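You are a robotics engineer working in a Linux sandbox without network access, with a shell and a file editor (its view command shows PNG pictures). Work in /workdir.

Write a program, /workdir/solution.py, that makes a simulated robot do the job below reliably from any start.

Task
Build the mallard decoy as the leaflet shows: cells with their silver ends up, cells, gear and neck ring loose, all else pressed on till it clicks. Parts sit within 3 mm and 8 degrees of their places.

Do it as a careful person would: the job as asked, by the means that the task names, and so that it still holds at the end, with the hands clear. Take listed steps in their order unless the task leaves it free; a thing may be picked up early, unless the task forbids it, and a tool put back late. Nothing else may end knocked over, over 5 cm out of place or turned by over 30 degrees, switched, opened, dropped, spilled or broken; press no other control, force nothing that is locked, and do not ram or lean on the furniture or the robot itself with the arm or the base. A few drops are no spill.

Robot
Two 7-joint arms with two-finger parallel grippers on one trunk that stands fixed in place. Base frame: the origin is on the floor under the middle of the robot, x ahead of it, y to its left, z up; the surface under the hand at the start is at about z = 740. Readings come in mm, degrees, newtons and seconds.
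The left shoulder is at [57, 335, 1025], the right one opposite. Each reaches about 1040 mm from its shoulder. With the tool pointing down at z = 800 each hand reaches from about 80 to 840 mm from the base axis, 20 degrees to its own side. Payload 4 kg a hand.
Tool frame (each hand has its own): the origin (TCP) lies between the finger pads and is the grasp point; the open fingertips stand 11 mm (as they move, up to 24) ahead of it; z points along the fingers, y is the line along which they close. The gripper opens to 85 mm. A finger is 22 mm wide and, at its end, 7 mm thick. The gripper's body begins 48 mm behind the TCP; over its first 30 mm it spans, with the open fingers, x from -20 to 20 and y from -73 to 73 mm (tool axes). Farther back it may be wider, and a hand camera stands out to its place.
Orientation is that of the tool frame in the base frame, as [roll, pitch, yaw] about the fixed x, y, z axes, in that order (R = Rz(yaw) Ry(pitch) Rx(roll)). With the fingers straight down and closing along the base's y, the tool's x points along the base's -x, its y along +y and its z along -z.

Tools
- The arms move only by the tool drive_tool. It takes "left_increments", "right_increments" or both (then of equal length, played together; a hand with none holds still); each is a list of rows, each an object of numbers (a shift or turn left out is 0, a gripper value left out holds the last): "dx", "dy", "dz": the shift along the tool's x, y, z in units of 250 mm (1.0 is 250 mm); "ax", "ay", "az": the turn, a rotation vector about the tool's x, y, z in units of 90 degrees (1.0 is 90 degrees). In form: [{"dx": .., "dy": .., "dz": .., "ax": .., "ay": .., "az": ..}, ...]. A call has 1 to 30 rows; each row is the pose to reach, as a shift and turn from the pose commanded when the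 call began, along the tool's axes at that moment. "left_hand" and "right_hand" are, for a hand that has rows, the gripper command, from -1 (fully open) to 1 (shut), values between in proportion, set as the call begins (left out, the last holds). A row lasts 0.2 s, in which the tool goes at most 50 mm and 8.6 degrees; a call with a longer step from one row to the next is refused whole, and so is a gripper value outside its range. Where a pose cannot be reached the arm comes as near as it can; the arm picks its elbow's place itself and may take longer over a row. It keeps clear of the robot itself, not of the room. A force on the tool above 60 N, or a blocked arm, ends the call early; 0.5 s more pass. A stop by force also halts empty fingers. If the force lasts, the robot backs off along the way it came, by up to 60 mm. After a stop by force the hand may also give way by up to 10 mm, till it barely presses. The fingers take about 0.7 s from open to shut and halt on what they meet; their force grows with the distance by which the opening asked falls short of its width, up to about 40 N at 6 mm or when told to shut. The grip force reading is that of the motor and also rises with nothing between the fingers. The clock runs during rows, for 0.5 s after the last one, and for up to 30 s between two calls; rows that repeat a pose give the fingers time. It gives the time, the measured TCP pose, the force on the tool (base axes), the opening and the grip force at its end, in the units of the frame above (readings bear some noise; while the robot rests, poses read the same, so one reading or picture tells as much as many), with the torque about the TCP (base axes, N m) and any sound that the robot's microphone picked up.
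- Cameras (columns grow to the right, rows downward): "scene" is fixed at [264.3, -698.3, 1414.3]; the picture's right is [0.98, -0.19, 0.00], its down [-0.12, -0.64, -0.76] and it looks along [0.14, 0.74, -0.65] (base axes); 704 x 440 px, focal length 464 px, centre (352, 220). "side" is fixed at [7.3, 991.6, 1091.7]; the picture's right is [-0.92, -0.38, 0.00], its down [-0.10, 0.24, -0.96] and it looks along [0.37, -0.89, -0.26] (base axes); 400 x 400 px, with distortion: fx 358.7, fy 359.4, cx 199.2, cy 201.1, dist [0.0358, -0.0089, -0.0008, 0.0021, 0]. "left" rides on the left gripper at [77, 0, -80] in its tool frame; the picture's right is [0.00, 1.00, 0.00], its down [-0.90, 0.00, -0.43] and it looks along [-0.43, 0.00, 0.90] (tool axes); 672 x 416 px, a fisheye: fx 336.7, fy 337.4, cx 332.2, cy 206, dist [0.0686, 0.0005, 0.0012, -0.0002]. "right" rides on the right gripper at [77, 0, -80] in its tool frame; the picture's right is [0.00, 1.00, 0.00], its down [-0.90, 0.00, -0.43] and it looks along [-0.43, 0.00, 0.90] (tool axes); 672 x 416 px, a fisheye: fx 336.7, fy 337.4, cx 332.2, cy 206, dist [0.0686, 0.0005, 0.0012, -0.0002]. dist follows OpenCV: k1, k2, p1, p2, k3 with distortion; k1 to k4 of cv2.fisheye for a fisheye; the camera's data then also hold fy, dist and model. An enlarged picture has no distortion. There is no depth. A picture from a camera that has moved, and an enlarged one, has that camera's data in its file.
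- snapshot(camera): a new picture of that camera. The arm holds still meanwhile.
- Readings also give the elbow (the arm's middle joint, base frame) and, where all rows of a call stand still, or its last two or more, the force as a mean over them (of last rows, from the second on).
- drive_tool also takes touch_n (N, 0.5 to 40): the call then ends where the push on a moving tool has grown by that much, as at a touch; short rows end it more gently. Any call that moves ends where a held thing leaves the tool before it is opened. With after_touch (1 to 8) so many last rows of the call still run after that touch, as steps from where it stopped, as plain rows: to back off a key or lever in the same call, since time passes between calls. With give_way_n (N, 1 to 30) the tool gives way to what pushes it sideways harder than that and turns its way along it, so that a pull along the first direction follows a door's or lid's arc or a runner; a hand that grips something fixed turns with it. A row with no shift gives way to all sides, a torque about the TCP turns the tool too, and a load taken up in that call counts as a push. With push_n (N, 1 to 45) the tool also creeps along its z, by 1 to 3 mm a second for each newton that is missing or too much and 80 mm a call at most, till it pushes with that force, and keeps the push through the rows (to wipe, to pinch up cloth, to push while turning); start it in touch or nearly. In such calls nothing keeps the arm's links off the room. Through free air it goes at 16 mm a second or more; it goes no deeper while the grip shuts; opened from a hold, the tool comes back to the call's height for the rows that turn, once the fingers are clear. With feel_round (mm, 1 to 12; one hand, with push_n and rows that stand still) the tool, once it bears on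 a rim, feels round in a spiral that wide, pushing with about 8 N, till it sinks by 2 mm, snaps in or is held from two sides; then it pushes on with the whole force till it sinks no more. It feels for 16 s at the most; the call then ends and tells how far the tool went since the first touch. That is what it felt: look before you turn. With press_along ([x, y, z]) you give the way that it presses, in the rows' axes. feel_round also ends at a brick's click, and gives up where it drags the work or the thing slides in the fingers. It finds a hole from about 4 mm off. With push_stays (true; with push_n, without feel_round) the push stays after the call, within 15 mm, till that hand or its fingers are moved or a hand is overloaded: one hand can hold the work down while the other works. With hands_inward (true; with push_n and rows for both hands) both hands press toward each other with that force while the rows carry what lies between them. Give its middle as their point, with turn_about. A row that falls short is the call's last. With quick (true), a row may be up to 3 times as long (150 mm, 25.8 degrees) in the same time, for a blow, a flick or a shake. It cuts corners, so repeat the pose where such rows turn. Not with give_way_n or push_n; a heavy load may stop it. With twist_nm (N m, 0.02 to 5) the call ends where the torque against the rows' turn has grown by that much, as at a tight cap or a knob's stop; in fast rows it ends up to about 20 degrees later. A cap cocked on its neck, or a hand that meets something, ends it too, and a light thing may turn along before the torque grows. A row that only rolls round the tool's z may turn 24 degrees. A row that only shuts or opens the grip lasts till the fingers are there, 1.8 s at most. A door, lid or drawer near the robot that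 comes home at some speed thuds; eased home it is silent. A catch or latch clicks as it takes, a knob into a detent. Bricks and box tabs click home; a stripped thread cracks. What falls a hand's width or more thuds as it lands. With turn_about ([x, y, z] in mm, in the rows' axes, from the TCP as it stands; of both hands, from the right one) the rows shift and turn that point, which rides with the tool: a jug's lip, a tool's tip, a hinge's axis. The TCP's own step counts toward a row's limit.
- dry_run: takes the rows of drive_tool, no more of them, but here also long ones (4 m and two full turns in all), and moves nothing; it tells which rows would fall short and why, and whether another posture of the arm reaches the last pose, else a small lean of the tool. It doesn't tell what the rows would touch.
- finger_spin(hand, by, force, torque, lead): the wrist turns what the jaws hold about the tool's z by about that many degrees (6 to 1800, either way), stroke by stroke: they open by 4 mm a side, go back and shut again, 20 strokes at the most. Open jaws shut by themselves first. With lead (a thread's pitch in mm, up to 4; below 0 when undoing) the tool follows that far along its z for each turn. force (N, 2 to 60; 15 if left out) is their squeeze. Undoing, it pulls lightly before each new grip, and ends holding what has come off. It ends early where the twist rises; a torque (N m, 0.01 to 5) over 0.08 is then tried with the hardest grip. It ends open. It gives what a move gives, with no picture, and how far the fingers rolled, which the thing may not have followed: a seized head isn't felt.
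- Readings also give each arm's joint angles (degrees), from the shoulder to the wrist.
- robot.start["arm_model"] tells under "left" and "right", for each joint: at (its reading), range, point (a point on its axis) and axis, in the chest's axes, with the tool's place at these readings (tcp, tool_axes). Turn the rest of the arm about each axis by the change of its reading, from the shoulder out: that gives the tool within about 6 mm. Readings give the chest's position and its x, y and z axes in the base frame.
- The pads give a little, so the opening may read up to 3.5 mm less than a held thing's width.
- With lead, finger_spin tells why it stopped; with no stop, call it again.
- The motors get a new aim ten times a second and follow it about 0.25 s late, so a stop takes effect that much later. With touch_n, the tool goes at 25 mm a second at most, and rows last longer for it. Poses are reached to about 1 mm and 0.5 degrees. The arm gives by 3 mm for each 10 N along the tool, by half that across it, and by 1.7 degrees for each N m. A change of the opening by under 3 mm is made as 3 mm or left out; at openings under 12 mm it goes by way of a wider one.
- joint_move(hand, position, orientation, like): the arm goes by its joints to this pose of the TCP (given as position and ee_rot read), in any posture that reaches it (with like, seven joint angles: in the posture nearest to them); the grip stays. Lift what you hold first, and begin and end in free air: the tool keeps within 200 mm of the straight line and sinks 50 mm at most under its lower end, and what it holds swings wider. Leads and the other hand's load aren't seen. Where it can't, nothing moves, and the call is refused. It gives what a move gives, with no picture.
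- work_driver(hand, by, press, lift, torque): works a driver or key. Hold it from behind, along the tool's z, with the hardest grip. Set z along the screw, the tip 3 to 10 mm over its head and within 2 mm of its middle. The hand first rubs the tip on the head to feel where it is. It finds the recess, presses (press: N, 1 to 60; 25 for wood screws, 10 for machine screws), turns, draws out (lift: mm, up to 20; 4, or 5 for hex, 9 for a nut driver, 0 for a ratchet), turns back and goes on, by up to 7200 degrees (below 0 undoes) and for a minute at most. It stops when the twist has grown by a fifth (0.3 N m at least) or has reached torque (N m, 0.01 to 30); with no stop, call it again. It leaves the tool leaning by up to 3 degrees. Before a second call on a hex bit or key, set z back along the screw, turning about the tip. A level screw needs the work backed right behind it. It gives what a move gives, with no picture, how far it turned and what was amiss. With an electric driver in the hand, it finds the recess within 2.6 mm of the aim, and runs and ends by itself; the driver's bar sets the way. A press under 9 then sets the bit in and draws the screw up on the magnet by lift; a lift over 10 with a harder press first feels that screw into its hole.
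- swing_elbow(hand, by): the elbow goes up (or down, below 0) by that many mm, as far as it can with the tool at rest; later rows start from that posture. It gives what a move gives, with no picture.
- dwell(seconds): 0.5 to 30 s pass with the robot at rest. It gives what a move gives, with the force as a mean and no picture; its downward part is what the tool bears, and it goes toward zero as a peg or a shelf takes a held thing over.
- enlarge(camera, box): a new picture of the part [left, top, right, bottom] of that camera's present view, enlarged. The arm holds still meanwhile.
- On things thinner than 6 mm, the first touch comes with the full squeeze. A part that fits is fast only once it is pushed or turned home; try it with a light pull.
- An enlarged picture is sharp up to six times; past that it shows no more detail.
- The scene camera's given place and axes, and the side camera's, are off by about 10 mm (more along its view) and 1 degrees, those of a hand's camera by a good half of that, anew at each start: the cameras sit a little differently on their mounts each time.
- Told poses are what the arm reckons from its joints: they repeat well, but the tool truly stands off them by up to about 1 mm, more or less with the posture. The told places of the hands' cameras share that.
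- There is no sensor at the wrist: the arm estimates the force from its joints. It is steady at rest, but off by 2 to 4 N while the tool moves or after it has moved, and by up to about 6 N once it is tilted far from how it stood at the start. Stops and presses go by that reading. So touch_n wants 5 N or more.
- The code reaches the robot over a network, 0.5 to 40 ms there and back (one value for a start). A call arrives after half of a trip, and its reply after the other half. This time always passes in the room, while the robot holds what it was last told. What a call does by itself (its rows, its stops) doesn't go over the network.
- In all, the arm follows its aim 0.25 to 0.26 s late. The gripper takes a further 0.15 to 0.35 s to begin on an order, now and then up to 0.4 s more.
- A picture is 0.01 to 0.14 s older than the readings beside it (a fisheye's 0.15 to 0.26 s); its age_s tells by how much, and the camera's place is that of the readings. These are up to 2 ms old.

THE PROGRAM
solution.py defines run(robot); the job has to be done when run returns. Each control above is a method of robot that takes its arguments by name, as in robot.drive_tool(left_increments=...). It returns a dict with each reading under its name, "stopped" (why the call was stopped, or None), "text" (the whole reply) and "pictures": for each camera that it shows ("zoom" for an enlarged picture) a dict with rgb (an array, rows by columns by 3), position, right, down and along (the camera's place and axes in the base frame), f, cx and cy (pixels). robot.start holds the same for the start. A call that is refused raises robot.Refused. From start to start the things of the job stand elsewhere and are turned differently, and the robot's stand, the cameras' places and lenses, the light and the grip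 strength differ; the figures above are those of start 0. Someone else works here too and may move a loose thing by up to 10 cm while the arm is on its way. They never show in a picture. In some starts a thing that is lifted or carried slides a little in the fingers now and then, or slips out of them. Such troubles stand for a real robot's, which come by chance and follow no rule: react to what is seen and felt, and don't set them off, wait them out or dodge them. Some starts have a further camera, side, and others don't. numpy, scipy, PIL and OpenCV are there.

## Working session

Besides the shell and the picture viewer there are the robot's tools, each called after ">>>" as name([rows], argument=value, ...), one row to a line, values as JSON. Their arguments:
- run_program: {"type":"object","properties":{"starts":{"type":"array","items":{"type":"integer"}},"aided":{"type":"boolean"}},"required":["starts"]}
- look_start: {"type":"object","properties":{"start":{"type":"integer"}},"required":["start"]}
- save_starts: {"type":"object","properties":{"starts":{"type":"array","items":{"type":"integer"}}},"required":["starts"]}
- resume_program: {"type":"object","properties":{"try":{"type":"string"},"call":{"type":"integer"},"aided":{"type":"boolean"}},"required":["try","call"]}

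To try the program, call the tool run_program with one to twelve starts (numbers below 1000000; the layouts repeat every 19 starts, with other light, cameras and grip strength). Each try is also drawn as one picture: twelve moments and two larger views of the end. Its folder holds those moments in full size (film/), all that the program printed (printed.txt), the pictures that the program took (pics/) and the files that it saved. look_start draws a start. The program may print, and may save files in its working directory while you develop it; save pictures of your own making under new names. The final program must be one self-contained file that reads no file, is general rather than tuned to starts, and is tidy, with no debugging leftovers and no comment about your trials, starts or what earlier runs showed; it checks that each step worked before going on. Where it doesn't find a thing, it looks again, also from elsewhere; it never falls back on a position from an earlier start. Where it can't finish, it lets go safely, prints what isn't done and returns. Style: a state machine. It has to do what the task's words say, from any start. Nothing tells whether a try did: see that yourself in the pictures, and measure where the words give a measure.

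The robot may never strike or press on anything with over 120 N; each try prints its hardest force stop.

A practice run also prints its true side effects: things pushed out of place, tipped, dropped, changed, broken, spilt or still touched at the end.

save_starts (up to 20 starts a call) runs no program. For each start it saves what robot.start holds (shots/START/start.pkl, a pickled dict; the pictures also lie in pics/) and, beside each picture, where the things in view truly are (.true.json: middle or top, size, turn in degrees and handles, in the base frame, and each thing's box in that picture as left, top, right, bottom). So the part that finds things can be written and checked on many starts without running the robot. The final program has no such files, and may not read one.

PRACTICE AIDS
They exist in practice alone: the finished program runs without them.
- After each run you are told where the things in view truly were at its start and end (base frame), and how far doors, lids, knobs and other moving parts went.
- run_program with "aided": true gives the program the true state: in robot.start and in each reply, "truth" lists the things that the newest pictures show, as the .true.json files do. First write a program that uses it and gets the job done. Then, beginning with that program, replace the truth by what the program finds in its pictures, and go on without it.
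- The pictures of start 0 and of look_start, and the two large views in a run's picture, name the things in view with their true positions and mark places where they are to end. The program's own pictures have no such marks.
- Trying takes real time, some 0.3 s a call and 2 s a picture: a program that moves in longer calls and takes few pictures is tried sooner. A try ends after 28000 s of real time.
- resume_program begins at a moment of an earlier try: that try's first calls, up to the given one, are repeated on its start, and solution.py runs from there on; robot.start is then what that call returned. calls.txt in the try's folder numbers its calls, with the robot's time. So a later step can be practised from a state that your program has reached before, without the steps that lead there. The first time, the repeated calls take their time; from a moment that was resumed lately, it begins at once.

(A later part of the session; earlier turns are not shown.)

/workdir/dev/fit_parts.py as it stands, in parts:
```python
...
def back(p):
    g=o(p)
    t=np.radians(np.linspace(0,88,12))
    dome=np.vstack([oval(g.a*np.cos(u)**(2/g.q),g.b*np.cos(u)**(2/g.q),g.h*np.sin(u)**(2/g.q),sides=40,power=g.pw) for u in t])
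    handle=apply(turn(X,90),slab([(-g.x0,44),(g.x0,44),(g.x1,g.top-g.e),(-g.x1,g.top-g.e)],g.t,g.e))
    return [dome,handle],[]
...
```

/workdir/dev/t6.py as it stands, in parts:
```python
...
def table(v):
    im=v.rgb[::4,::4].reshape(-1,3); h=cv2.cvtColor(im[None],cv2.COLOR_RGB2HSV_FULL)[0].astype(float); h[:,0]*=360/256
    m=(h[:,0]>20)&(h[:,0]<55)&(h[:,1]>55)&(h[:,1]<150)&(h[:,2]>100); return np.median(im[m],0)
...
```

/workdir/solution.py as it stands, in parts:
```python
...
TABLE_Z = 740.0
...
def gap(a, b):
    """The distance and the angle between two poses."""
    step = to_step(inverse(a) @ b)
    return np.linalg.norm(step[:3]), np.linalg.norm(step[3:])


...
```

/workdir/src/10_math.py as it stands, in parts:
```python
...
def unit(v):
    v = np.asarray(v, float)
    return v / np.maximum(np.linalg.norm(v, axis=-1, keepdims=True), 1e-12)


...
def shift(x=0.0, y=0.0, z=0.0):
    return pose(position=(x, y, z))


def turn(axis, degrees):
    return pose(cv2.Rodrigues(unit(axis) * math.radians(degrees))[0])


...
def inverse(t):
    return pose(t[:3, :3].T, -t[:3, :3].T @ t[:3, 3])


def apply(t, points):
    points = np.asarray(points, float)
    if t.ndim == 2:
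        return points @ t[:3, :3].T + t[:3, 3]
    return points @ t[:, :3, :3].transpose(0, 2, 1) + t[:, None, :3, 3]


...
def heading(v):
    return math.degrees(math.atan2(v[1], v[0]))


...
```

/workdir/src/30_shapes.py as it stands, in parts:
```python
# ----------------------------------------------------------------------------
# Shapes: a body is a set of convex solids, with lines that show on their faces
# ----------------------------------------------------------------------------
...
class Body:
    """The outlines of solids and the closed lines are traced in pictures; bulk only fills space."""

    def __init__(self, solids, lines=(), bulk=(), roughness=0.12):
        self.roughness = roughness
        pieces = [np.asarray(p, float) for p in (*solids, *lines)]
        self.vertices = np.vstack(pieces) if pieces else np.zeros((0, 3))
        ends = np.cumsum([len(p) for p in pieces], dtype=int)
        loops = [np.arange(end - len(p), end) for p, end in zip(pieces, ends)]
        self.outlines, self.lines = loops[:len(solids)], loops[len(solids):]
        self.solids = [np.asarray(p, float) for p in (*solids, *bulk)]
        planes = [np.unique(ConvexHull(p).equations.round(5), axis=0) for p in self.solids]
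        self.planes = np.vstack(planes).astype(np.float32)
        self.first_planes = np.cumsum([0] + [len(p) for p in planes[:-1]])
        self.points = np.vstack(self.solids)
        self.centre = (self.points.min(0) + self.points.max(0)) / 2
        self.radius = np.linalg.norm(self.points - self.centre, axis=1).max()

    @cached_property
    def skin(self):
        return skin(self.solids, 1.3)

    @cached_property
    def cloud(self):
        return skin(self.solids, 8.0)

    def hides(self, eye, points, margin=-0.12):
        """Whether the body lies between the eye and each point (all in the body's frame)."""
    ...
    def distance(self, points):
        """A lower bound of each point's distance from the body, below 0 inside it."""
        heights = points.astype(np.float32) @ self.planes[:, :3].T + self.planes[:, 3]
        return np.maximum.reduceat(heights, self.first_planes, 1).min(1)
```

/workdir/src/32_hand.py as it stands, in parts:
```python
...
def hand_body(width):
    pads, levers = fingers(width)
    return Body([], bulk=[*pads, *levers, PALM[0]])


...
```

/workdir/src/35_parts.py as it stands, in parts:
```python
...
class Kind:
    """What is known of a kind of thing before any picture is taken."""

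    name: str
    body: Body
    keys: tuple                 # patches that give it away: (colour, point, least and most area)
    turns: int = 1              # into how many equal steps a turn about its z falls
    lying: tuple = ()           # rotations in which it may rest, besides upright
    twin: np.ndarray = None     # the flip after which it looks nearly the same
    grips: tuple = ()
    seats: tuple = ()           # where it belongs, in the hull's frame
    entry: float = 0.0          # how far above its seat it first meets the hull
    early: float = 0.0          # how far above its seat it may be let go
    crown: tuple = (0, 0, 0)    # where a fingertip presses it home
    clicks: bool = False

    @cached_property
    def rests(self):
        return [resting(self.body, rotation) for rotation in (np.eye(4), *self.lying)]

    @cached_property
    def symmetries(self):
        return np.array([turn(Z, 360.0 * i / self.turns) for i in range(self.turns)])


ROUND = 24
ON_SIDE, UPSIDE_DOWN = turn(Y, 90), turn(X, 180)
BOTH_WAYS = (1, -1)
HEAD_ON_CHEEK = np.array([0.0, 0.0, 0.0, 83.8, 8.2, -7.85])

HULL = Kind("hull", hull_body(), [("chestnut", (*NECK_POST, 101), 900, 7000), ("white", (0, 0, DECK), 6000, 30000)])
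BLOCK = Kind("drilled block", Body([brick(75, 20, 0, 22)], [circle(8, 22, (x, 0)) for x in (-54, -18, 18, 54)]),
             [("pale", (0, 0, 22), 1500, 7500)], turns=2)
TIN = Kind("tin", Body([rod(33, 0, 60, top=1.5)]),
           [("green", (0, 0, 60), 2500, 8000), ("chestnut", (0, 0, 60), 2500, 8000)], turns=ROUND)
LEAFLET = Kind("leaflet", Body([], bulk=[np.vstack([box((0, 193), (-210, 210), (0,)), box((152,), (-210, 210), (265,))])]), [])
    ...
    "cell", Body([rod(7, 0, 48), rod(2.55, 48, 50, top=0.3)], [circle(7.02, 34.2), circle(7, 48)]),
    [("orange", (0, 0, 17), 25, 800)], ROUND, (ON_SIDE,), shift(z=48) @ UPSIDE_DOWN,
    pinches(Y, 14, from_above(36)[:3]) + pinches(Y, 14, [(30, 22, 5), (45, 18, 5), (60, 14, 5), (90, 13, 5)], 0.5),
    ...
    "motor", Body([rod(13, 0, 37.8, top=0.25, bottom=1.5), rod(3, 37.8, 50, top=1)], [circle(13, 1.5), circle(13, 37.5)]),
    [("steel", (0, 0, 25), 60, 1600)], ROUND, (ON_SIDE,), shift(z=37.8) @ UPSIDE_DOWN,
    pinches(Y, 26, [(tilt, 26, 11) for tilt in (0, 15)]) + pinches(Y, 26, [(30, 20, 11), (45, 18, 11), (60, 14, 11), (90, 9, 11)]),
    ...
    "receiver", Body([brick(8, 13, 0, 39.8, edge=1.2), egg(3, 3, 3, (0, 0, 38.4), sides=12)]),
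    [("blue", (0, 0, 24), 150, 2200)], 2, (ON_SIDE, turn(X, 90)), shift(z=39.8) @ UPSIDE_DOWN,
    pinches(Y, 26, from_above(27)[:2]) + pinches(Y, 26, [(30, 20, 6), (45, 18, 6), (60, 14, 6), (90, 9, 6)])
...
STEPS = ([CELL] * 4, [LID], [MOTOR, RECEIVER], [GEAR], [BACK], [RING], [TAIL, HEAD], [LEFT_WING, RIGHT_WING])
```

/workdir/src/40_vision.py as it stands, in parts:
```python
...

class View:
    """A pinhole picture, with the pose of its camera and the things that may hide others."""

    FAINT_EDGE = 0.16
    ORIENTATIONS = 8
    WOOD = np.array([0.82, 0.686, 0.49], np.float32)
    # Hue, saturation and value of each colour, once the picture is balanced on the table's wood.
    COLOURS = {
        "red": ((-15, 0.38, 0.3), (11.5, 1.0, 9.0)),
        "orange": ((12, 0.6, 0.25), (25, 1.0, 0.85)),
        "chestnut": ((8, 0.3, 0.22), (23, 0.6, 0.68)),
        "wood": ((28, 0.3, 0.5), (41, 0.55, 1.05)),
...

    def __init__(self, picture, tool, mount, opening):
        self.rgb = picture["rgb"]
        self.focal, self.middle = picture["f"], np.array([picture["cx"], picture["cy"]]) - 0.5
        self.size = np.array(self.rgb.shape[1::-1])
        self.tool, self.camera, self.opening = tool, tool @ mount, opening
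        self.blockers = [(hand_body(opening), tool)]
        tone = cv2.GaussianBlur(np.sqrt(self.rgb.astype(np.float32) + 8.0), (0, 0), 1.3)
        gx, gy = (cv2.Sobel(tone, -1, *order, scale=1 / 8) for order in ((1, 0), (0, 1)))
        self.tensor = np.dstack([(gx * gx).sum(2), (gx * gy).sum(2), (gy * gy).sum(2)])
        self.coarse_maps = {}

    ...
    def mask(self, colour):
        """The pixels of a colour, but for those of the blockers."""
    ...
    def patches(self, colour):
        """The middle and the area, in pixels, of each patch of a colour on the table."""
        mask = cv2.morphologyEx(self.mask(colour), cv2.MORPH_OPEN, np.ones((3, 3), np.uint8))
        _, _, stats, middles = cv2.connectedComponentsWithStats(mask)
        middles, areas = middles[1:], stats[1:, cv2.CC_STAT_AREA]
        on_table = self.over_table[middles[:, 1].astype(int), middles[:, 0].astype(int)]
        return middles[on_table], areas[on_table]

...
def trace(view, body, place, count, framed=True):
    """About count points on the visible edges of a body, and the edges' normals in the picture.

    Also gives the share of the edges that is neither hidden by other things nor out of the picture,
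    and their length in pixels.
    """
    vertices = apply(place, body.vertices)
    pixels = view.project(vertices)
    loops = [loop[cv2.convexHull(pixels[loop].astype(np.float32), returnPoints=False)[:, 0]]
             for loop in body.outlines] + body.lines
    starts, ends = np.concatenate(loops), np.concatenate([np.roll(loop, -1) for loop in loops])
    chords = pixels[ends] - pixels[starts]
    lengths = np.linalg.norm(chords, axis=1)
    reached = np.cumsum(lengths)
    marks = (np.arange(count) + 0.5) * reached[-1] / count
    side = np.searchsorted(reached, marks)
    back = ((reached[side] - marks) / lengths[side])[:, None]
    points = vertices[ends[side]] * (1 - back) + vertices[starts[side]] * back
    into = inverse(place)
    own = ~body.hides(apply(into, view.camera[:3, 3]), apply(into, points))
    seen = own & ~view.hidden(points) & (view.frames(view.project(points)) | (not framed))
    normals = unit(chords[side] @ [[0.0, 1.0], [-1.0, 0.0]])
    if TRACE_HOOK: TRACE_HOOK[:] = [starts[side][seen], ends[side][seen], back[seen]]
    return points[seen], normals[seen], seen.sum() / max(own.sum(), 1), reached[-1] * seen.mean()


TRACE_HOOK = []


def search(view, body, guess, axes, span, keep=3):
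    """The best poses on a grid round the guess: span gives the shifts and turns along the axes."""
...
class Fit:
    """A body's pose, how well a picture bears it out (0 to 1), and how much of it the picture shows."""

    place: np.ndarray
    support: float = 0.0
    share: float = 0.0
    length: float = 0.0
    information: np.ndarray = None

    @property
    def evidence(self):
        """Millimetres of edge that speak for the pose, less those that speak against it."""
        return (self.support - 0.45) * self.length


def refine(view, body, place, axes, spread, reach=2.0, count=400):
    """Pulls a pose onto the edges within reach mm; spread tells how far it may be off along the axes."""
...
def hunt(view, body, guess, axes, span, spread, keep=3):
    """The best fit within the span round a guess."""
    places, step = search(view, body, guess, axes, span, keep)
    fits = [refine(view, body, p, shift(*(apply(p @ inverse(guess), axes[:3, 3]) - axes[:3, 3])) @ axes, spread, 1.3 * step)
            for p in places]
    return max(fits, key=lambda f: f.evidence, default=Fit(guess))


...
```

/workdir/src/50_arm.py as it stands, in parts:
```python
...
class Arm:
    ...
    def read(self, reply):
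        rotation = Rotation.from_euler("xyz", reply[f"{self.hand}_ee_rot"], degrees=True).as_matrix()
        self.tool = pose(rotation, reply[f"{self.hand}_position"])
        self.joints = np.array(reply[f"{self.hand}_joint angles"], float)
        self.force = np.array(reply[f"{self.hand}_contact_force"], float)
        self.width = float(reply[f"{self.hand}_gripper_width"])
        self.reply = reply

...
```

```bash
cd /workdir && cp -r src view/src_v0 && python - <<'E'
import re
p='src/40_vision.py'; s=open(p).read()
old_head=s[s.index('class View:'):s.index('    @cached_property\n    def hsv')]
new_head='''class Sight:
    """A pinhole camera on a hand, with the things that may hide others from it."""

    def __init__(self, tool, mount, opening, focal=300.0, middle=(210.0, 180.0), size=(420, 360)):
        self.tool, self.camera = tool, tool @ mount
        self.focal, self.middle, self.size = focal, np.array(middle), np.array(size)
        self.blockers = [(hand_body(opening), tool)]

    def project(self, points):
        local = (points - self.camera[:3, 3]) @ self.camera[:3, :3]
        return self.focal * local[..., :2] / np.maximum(local[..., 2:], 1.0) + self.middle

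    def onto_level(self, pixels, z):
        """Where the rays of pixels meet the level z."""
        flat = (np.asarray(pixels, float) - self.middle) / self.focal
        rays = flat @ self.camera[:3, :2].T + self.camera[:3, 2]
        return self.camera[:3, 3] + rays * (z - self.camera[2, 3]) / np.minimum(rays[..., 2:], -0.05)

    def scale(self, point):
        """Pixels per millimetre at a point."""
        return self.focal / np.maximum((point - self.camera[:3, 3]) @ self.camera[:3, 2], 30.0)

    def frames(self, points):
        pixels = self.project(points)
        return ((pixels > 4.0) & (pixels < self.size - 5.0)).all(-1)

    def hidden(self, points, margin=1.0):
        hidden = np.zeros(len(points), bool)
        for body, place in self.blockers:
            into = inverse(place)
            eye, local = apply(into, self.camera[:3, 3]), apply(into, points)
            near = np.linalg.norm(np.cross(unit(local - eye), body.centre - eye), axis=1) < body.radius + margin
            if (near & ~hidden).any():
                hidden[near] |= body.hides(eye, local[near], margin)
        return hidden


class View(Sight):
    """A sight with its picture."""

'''+old_head[old_head.index('    FAINT_EDGE'):old_head.index('    def __init__')]+'''    def __init__(self, picture, tool, mount, opening):
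        self.rgb = picture["rgb"]
        super().__init__(tool, mount, opening, picture["f"], (picture["cx"] - 0.5, picture["cy"] - 0.5), self.rgb.shape[1::-1])
        tone = cv2.GaussianBlur(np.sqrt(self.rgb.astype(np.float32) + 8.0), (0, 0), 1.3)
        gx, gy = (cv2.Sobel(tone, -1, *order, scale=1 / 8) for order in ((1, 0), (0, 1)))
        self.tensor = np.dstack([(gx * gx).sum(2), (gx * gy).sum(2), (gy * gy).sum(2)])
        self.coarse_maps = {}

'''
s=s.replace(old_head,new_head)
s=s.replace("view.frames(view.project(points))","view.frames(points)")
s=s.replace("    if TRACE_HOOK: TRACE_HOOK[:] = [starts[side][seen], ends[side][seen], back[seen]]\n","").replace("TRACE_HOOK = []\n\n\n","")
open(p,'w').write(s)

p='src/30_shapes.py'; s=open(p).read()
s=s.replace('''        self.roughness = roughness
        pieces''','''        self.pieces, self.roughness = (solids, lines), roughness
        pieces''')
s=s.replace('''    @cached_property
    def skin(self):''','''    def carrying(self, loads):
        """This body with other bodies, at poses in its frame, as its bulk."""
        return Body(*self.pieces, [apply(place, solid) for body, place in loads for solid in body.solids])

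    @cached_property
    def skin(self):''')
open(p,'w').write(s)

p='src/35_parts.py'; s=open(p).read()
s=s.replace('''    twin: np.ndarray = None     # the flip after which it looks nearly the same
''','''    waist: float = None         # the middle of its length, if it looks nearly the same end for end
''')
s=s.replace("shift(z=48) @ UPSIDE_DOWN","24.0").replace("shift(z=37.8) @ UPSIDE_DOWN","18.9").replace("shift(z=39.8) @ UPSIDE_DOWN","19.9")
s=s.replace("ON_SIDE, UPSIDE_DOWN = turn(Y, 90), turn(X, 180)","ON_SIDE = turn(Y, 90)")
s=s.replace('''for i in range(self.turns)])
''','''for i in range(self.turns)])

    def level(self, place):
        """The nearest pose in which it rests on the table."""
        rest = max(self.rests, key=lambda r: r[2, :3] @ place[2, :3])
        flat = place @ inverse(rest)
        return shift(*flat[:2, 3], TABLE_Z) @ turn(Z, heading(flat[:, 0])) @ rest

    def end_for_end(self, place):
        """A lying pose, turned by half a turn on the spot."""
        middle = shift(*apply(place, (0.0, 0.0, self.waist)))
        return middle @ turn(Z, 180) @ inverse(middle) @ place
''')
open(p,'w').write(s)
E
cat > src/45_scene.py <<'E'
# ----------------------------------------------------------------------------
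# What stands where
# ----------------------------------------------------------------------------


class Terrain:
    """The heights of what stands on the table, as maps that widen it by several margins."""

    CELL = 2.0
    CORNER = np.array([0.0, -900.0])
    SHAPE = np.array([650, 900])
    MARGINS = (2, 4, 8, 14, 30)

    def __init__(self, bodies, floor=0.0):
        heights = np.full(self.SHAPE, floor, np.float32)
        for body, place in bodies:
            points = apply(place, body.skin)
            np.maximum.at(heights, self.cells(points), (points[:, 2] - TABLE_Z).astype(np.float32))
        self.maps = {}
        for margin in self.MARGINS:
            side = 2 * round(margin / self.CELL) + 1
            shape = cv2.MORPH_RECT if side == 3 else cv2.MORPH_ELLIPSE
            self.maps[margin] = cv2.dilate(heights, cv2.getStructuringElement(shape, (side, side)))

    def cells(self, points):
        cells = np.clip(((points[..., :2] - self.CORNER) / self.CELL).astype(int), 0, self.SHAPE - 1)
        return cells[..., 0], cells[..., 1]

    def headroom(self, points, margin):
        """How far the lowest of the points (last axis but one) stays above the widened things."""
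        return (points[..., 2] - TABLE_Z - self.maps[margin][self.cells(points)]).min(-1)

    def elbow_room(self, points):
        """How far each point on the table is from the nearest thing."""
        free = cv2.distanceTransform((self.maps[2] == 0).astype(np.uint8), cv2.DIST_L2, 5)
        return free[self.cells(points)] * self.CELL


@dataclass(eq=False)
class Thing:
    kind: Kind
    place: np.ndarray = None    # where it was last seen
    seen: bool = False          # whether it is taken to be there still
    on_hull: np.ndarray = None  # its pose in the hull's frame while it rides on the hull
    in_hand: np.ndarray = None  # its pose in the tool's frame while it is held
    seat: np.ndarray = None     # the seat in which it has been fitted
    attempts: int = 0

    @property
    def middle(self):
        return apply(self.place, self.kind.body.centre)

    @property
    def on_table(self):
        return self.on_hull is None and self.in_hand is None


class Scene:
    ON_TABLE = (4.0, 4.0, 1.0, 0.1, 0.1, 5.0)
    FOUND, KEPT = 0.52, 0.42

    def __init__(self):
        self.hull, self.leaflet = Thing(HULL), Thing(LEAFLET)
        self.parts = [Thing(kind) for step in STEPS for kind in step]
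        self.others = [Thing(BLOCK), Thing(TIN), Thing(TIN)]
        self.things = [self.hull, self.leaflet, *self.parts, *self.others]
        self.laden_hull = HULL.body
        self.known_table = np.zeros((0, 2))

    def body(self, kind):
        return self.laden_hull if kind is HULL else kind.body

    def terrain(self, without=None):
        return Terrain([(t.kind.body, t.place) for t in self.things
                        if t.place is not None and t.in_hand is None and t is not without])

    def put(self, thing, place):
        """Notes where a thing stands on the table."""
        thing.place, thing.seen = place, True
        self.known_table = np.vstack([self.known_table, thing.middle[:2]])
        for rider in self.parts:
            if rider.on_hull is not None:
                rider.place = self.hull.place @ rider.on_hull

    def board(self, part, on_hull):
        """Notes where a part rides on the hull, or with None that it doesn't."""
        part.on_hull = on_hull
        if on_hull is not None:
            part.place, part.seen = self.hull.place @ on_hull, True
        self.laden_hull = HULL.body.carrying([(t.kind.body, t.on_hull) for t in self.parts if t.on_hull is not None])

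    def screen(self, view, without=None):
        """The view, with the other things that are known as its blockers."""
        riders_apart = self.hull.seen and without is not self.hull
        view.blockers[1:] = [(t.kind.body, t.place if t.in_hand is None else view.tool @ t.in_hand) for t in self.things
                             if t.seen and t is not without and (t.on_hull is None or riders_apart)]
        return view

    def candidates(self, view, kind, level=TABLE_Z, slack=0.0):
        """Fits of a kind on the patches of its key colours."""
        for colour, point, least, most in kind.keys:
            pixels, areas = view.patches(colour)
            for rest in kind.rests:
                key = apply(rest, point)
                spots = view.onto_level(pixels, level + key[2])
                sizes = areas / view.scale(spots) ** 2
                likely = (sizes > least) & (sizes < most) & (np.abs(spots[:, :2] - [650, 0]) < [500, 780]).all(1)
                reach = slack + 5.0 + 0.25 * math.sqrt(most)
                yaw = 180.0 / kind.turns if abs(rest[2, 2]) > 0.99 else 180.0
                for spot in spots[likely]:
                    yield hunt(view, self.body(kind), shift(*(spot - key)) @ rest, shift(*spot), (reach, reach, 0, 0, 0, yaw),
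                               np.add(self.ON_TABLE, [0, 0, slack, 0, 0, 0]))

    def settle(self, view, kind, place, reach=3.0):
        """The fit near a pose on the table."""
        place = kind.level(place)
        return refine(view, self.body(kind), place, shift(*apply(place, kind.body.centre)), self.ON_TABLE, reach)

    def detect(self, views, kind, slack=0.0):
        """Finds the missing things of a kind where the views together speak most for them."""
        missing = [t for t in self.things if t.kind is kind and not t.seen and t.on_table]
        found = []
        for view in views if missing else ():
            for fit in self.candidates(self.screen(view), kind, slack=slack):
                if fit.support > self.FOUND and fit.telling:
                    others = [self.settle(self.screen(v), kind, fit.place, 4.0) for v in views if v is not view]
                    found.append((fit.evidence + sum(f.evidence for f in others), fit))
        for evidence, fit in sorted(found, key=lambda f: -f[0]):
            if missing and evidence > 0.0 and not self.taken(apply(fit.place, kind.body.centre)):
                thing = min(missing, key=lambda t: 1e3 if t.place is None else gap(t.place, fit.place)[0])
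                missing.remove(thing)
                self.put(thing, fit.place)

    def taken(self, point):
        """Whether a thing that is known stands at a point."""
        return any(t.kind.body.distance(apply(inverse(t.place), point)[None])[0] < 5.0
                   for t in self.things if t.seen and t.on_table)

    def follow(self, view, thing):
        """Refits a thing on the table; tells whether the view shows it. One that should show but doesn't goes missing."""
        self.screen(view, thing)
        poses = [thing.place]
        if thing.kind.waist and abs(thing.place[2, 2]) < 0.5:
            poses.append(thing.kind.end_for_end(thing.place))
        fit = max((self.settle(view, thing.kind, p) for p in poses), key=lambda f: f.evidence)
        if fit.telling and fit.support > self.KEPT:
            self.put(thing, fit.place)
            return True
        if fit.telling:
            thing.seen = False
            self.detect([view], thing.kind)
        return fit.telling and thing.seen

    def update(self, view, without=None):
        """Follows the things on the table whose middles a view frames."""
        for thing in self.things:
            if thing.seen and thing.on_table and thing not in (self.leaflet, without) and view.frames(thing.middle):
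                self.follow(view, thing)

    def find_leaflet(self, views):
        """Sets the leaflet where white lies within its sheet and wood round it."""
        across, up = (g.ravel() for g in np.meshgrid(np.linspace(-204, 204, 13), [0.02, 0.06, 0.3, 0.6, 0.95]))
        inside = np.column_stack([152 * up, across, 265 * up])
        outside = np.vstack([[(-7, y, 0) for y in np.linspace(-204, 204, 13)],
                             [(152 * u, y, 265 * u) for u in (0.0, 0.1, 0.6, 0.9) for y in (-218, 218)]])
        points, within = np.vstack([inside, outside]), np.arange(len(inside) + len(outside)) < len(inside)
        masks = [[np.pad(cv2.blur(self.screen(v, self.leaflet).mask(colour), (5, 5)) / 255.0, 1) for colour in ("white", "wood")]
                 for v in views]
        best = np.array([750.0, 0.0, 0.0])
        for span in ((260, 360, 14), (24, 36, 4), (5, 7, 1)):
            grid = best + np.stack(np.meshgrid(*(np.linspace(-s, s, n) for s, n in zip(span, (21, 21, 7)))), -1).reshape(-1, 3)
            places = np.array([shift(x, y, TABLE_Z) @ turn(Z, yaw) for x, y, yaw in grid])
            merit = 0.0
            for view, (white, wood) in zip(views, masks):
                pixels = np.clip(np.rint(view.project(apply(places, points))) + 1, 0, view.size + 1).astype(int)
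                cells = pixels[..., 1], pixels[..., 0]
                merit = merit + white[cells] @ np.where(within, 0.5, -1.0) + wood[cells] @ np.where(within, -3.0, 0.5)
            best = grid[merit.argmax()]
        if merit.max() > 15.0:
            self.put(self.leaflet, places[merit.argmax()])

    def free_spots(self, terrain, radius):
        """The freest point in each square of the table between the things that have stood on it."""
        squares = np.array([(x, y) for x in (260.0, 390.0, 520.0) for y in np.arange(-390.0, 390.0, 130.0)])
        points = squares[:, None] + np.stack(np.meshgrid(*[np.arange(0.0, 130.0, 10.0)] * 2), -1).reshape(-1, 2)
        borders = ConvexHull(self.known_table).equations
        room = terrain.elbow_room(points) * ((points @ borders[:, :2].T + borders[:, 2]).max(-1) < 0.0)
        return points[np.arange(len(points)), room.argmax(1)][room.max(1) > radius + 20.0]


E
python - <<'E'
p='/workdir/src/40_vision.py'; s=open(p).read()
s=s.replace('''    @property
    def evidence(self):''','''    @property
    def telling(self):
        """Whether the picture shows enough of the body to judge by."""
        return self.share > 0.5 or self.length > 220.0

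    @property
    def evidence(self):''')
open(p,'w').write(s)
p='/workdir/src/50_arm.py'; s=open(p).read()
s=s[s.index('# ----------------------------------------------------------------------------\n# One arm'):]
open(p,'w').write(s)
E
grep -n "sound\|click" runs/*/printed.txt | head; sed -n 1,30p runs/008_start3/printed.txt | cut -c1-600
```

```text
jm right 11.1 [399.8, -519.9, 1119.7] err [-0.2 -0.1  0.3  0.  -0.2  0. ] F [2.0, 0.5, 0.3] w 85.1 0.0 None 
jm left 14.8 [480.7, -31.1, 1069.7] err [-0.26 -0.66  0.3  -0.1  -0.1  -0.2 ] F [2.3, 0.6, 0.1] w 85.1 0.0 None 
jm left 19.4 [480.7, -31.0, 1069.9] err [ 0.49 -0.49  0.1  -0.1  -0.    0.  ] F [1.3, -0.7, -0.2] w 85.1 0.0 None 
jm left 23.9 [479.3, -31.0, 1069.7] err [-0.61 -0.35  0.3  -0.1  -0.1   0.1 ] F [0.0, 0.7, -0.4] w 85.1 0.0 None 
jm left 28.5 [480.1, -31.1, 1070.2] err [-0.12  0.07 -0.2  -0.2  -0.    0.3 ] F [1.9, -0.4, -1.7] w 85.1 0.1 None 
jm left 40.3 [303.1, -6.3, 1021.9] err [ 0.38 -0.03 -0.04 -0.05 -0.14  0.25] F [1.5, 0.2, -0.3] w 85.1 0.0 None 
jm left 46.8 [455.5, 145.4, 1022.0] err [ 0.11  0.48  0.15 -0.02  0.11  0.12] F [0.9, -1.7, -1.0] w 85.1 0.1 None 
no IK [310.55 157.88 964.02]
jm left 49.3 [480.0, 270.2, 910.2] err [ 0.22  0.   -0.7  -0.08  0.13 -0.06] F [1.8, 0.2, 0.8] w 85.1 0.1 None 
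jm left 55.6 [404.1, -138.4, 1053.8] err [0.56 0.06 0.16 0.09 0.09 0.02] F [1.1, -1.4, -2.3] w 85.1 0.1 None 
jm left 60.2 [537.8, 77.2, 1025.0] err [-0.12 -0.63 -0.33 -0.08 -0.22 -0.15] F [1.5, 0.2, -0.1] w 85.1 0.0 None 
jm left 65.4 [287.8, -67.7, 926.8] err [ 0.35 -0.45 -0.32  0.07 -0.22  0.11] F [1.5, 0.1, -2.4] w 85.1 0.1 None 
(672, 672, 3) 474.7 401.9 435.0 1.41 times; it has an f, cx and cy of its own
(672, 672, 3) 689.6 294.4 473.4
(672, 672, 3) 208.6 328.6 333.1
jm left 71.8 [480.3, -30.7, 1069.9] err [ 0.3 -0.3  0.1  0.3  0.   0. ] F [-0.1, -0.6, -1.5] w 85.1 0.1 None 
grip left 73.6 [480.3, -30.9, 1069.9] err [ 0.3 -0.1  0.1 -0.1  0.1  0. ] F [0.3, -0.5, -1.0] w 0.0 31.3 None 
go left 75.7 [480.2, 61.0, 939.9] err [ 0.2  0.   0.1 -0.1  0.1  0.1] F [0.2, -1.9, -0.9] w 0.0 31.3 None 
go left 77.0 [479.6, 60.7, 868.1] err [-0.4  0.3 -0.4 -0.1  0.1  0.1] F [-0.3, -1.1, -0.7] w 0.0 31.1 None 
deck left 80.1 [480.2, 60.8, 848.6] err [  0.2   0.2 -25.9  -0.    0.1   0.1] F [-0.5, -1.4, -0.2] w 0.0 30.7 stopped in row 13 (left hand): the force on the tool changed by as much as was asked; the commanded pose now lies on the row's line, as far along as the tool got {'stopped in row 13 (left hand)': "the force on the tool changed by as much as was asked; the commanded pose now lies on the row's line, as far along as the tool got"}
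deck15 left 83.2 [480.3, 60.8, 848.6] err [ 0.1 -0.   0.   0.  -0.1 -0. ] F [-4.1, 1.4, 15.6] w 0.0 31.5 None 
deck30 left 86.3 [480.3, 60.8, 848.6] err [0. 0. 0. 0. 0. 0.] F [-7.5, 3.8, 30.1] w 0.0 30.8 None 
deck45 left 89.5 [480.3, 60.7, 848.6] err [ 0.   0.1  0.  -0.   0.  -0.1] F [-11.1, 6.3, 44.3] w 0.0 30.9 None 
[{'name': 'decoy hull', 'centre': [480.0, -31.0, 802.0], 'size': [272.0, 178.0, 125.0], 'yaw': -90.0, 'tilt': 0, 'foot_top_z': [740.0, 865.0]}]
go left 90.8 [480.3, 60.7, 848.6] err [ 0.  0. 20.  0.  0.  0.] F [-3.0, 0.0, 8.8] w 0.0 30.6 None 
go left 92.1 [479.4, 61.5, 915.3] err [-0.6 -0.5 24.7 -0.1  0.2  0.1] F [0.1, 1.2, -0.8] w 0.0 30.7 None 
go left 94.6 [479.2, -138.4, 914.3] err [-0.8  0.  25.7  0.1  0.1  0.1] F [1.3, 1.5, -0.1] w 0.0 30.1 None 
go left 95.5 [479.2, -138.1, 889.3] err [-0.8 -0.3 25.4  0.   0.1  0. ] F [0.3, 0.5, -1.6] w 0.0 30.6 None 
neck left 100.6 [479.7, -138.0, 844.5] err [-0.3 -0.4 25.2  0.   0.1  0. ] F [-0.2, -1.3, -0.9] w 0.0 30.9 None 
neck15 left 103.7 [479.5, -137.9, 766.0] err [ -0.5  -0.5 103.7  -0.    0.1   0.1] F [0.9, 0.7, 0.1] w 0.0 30.7 None 
```

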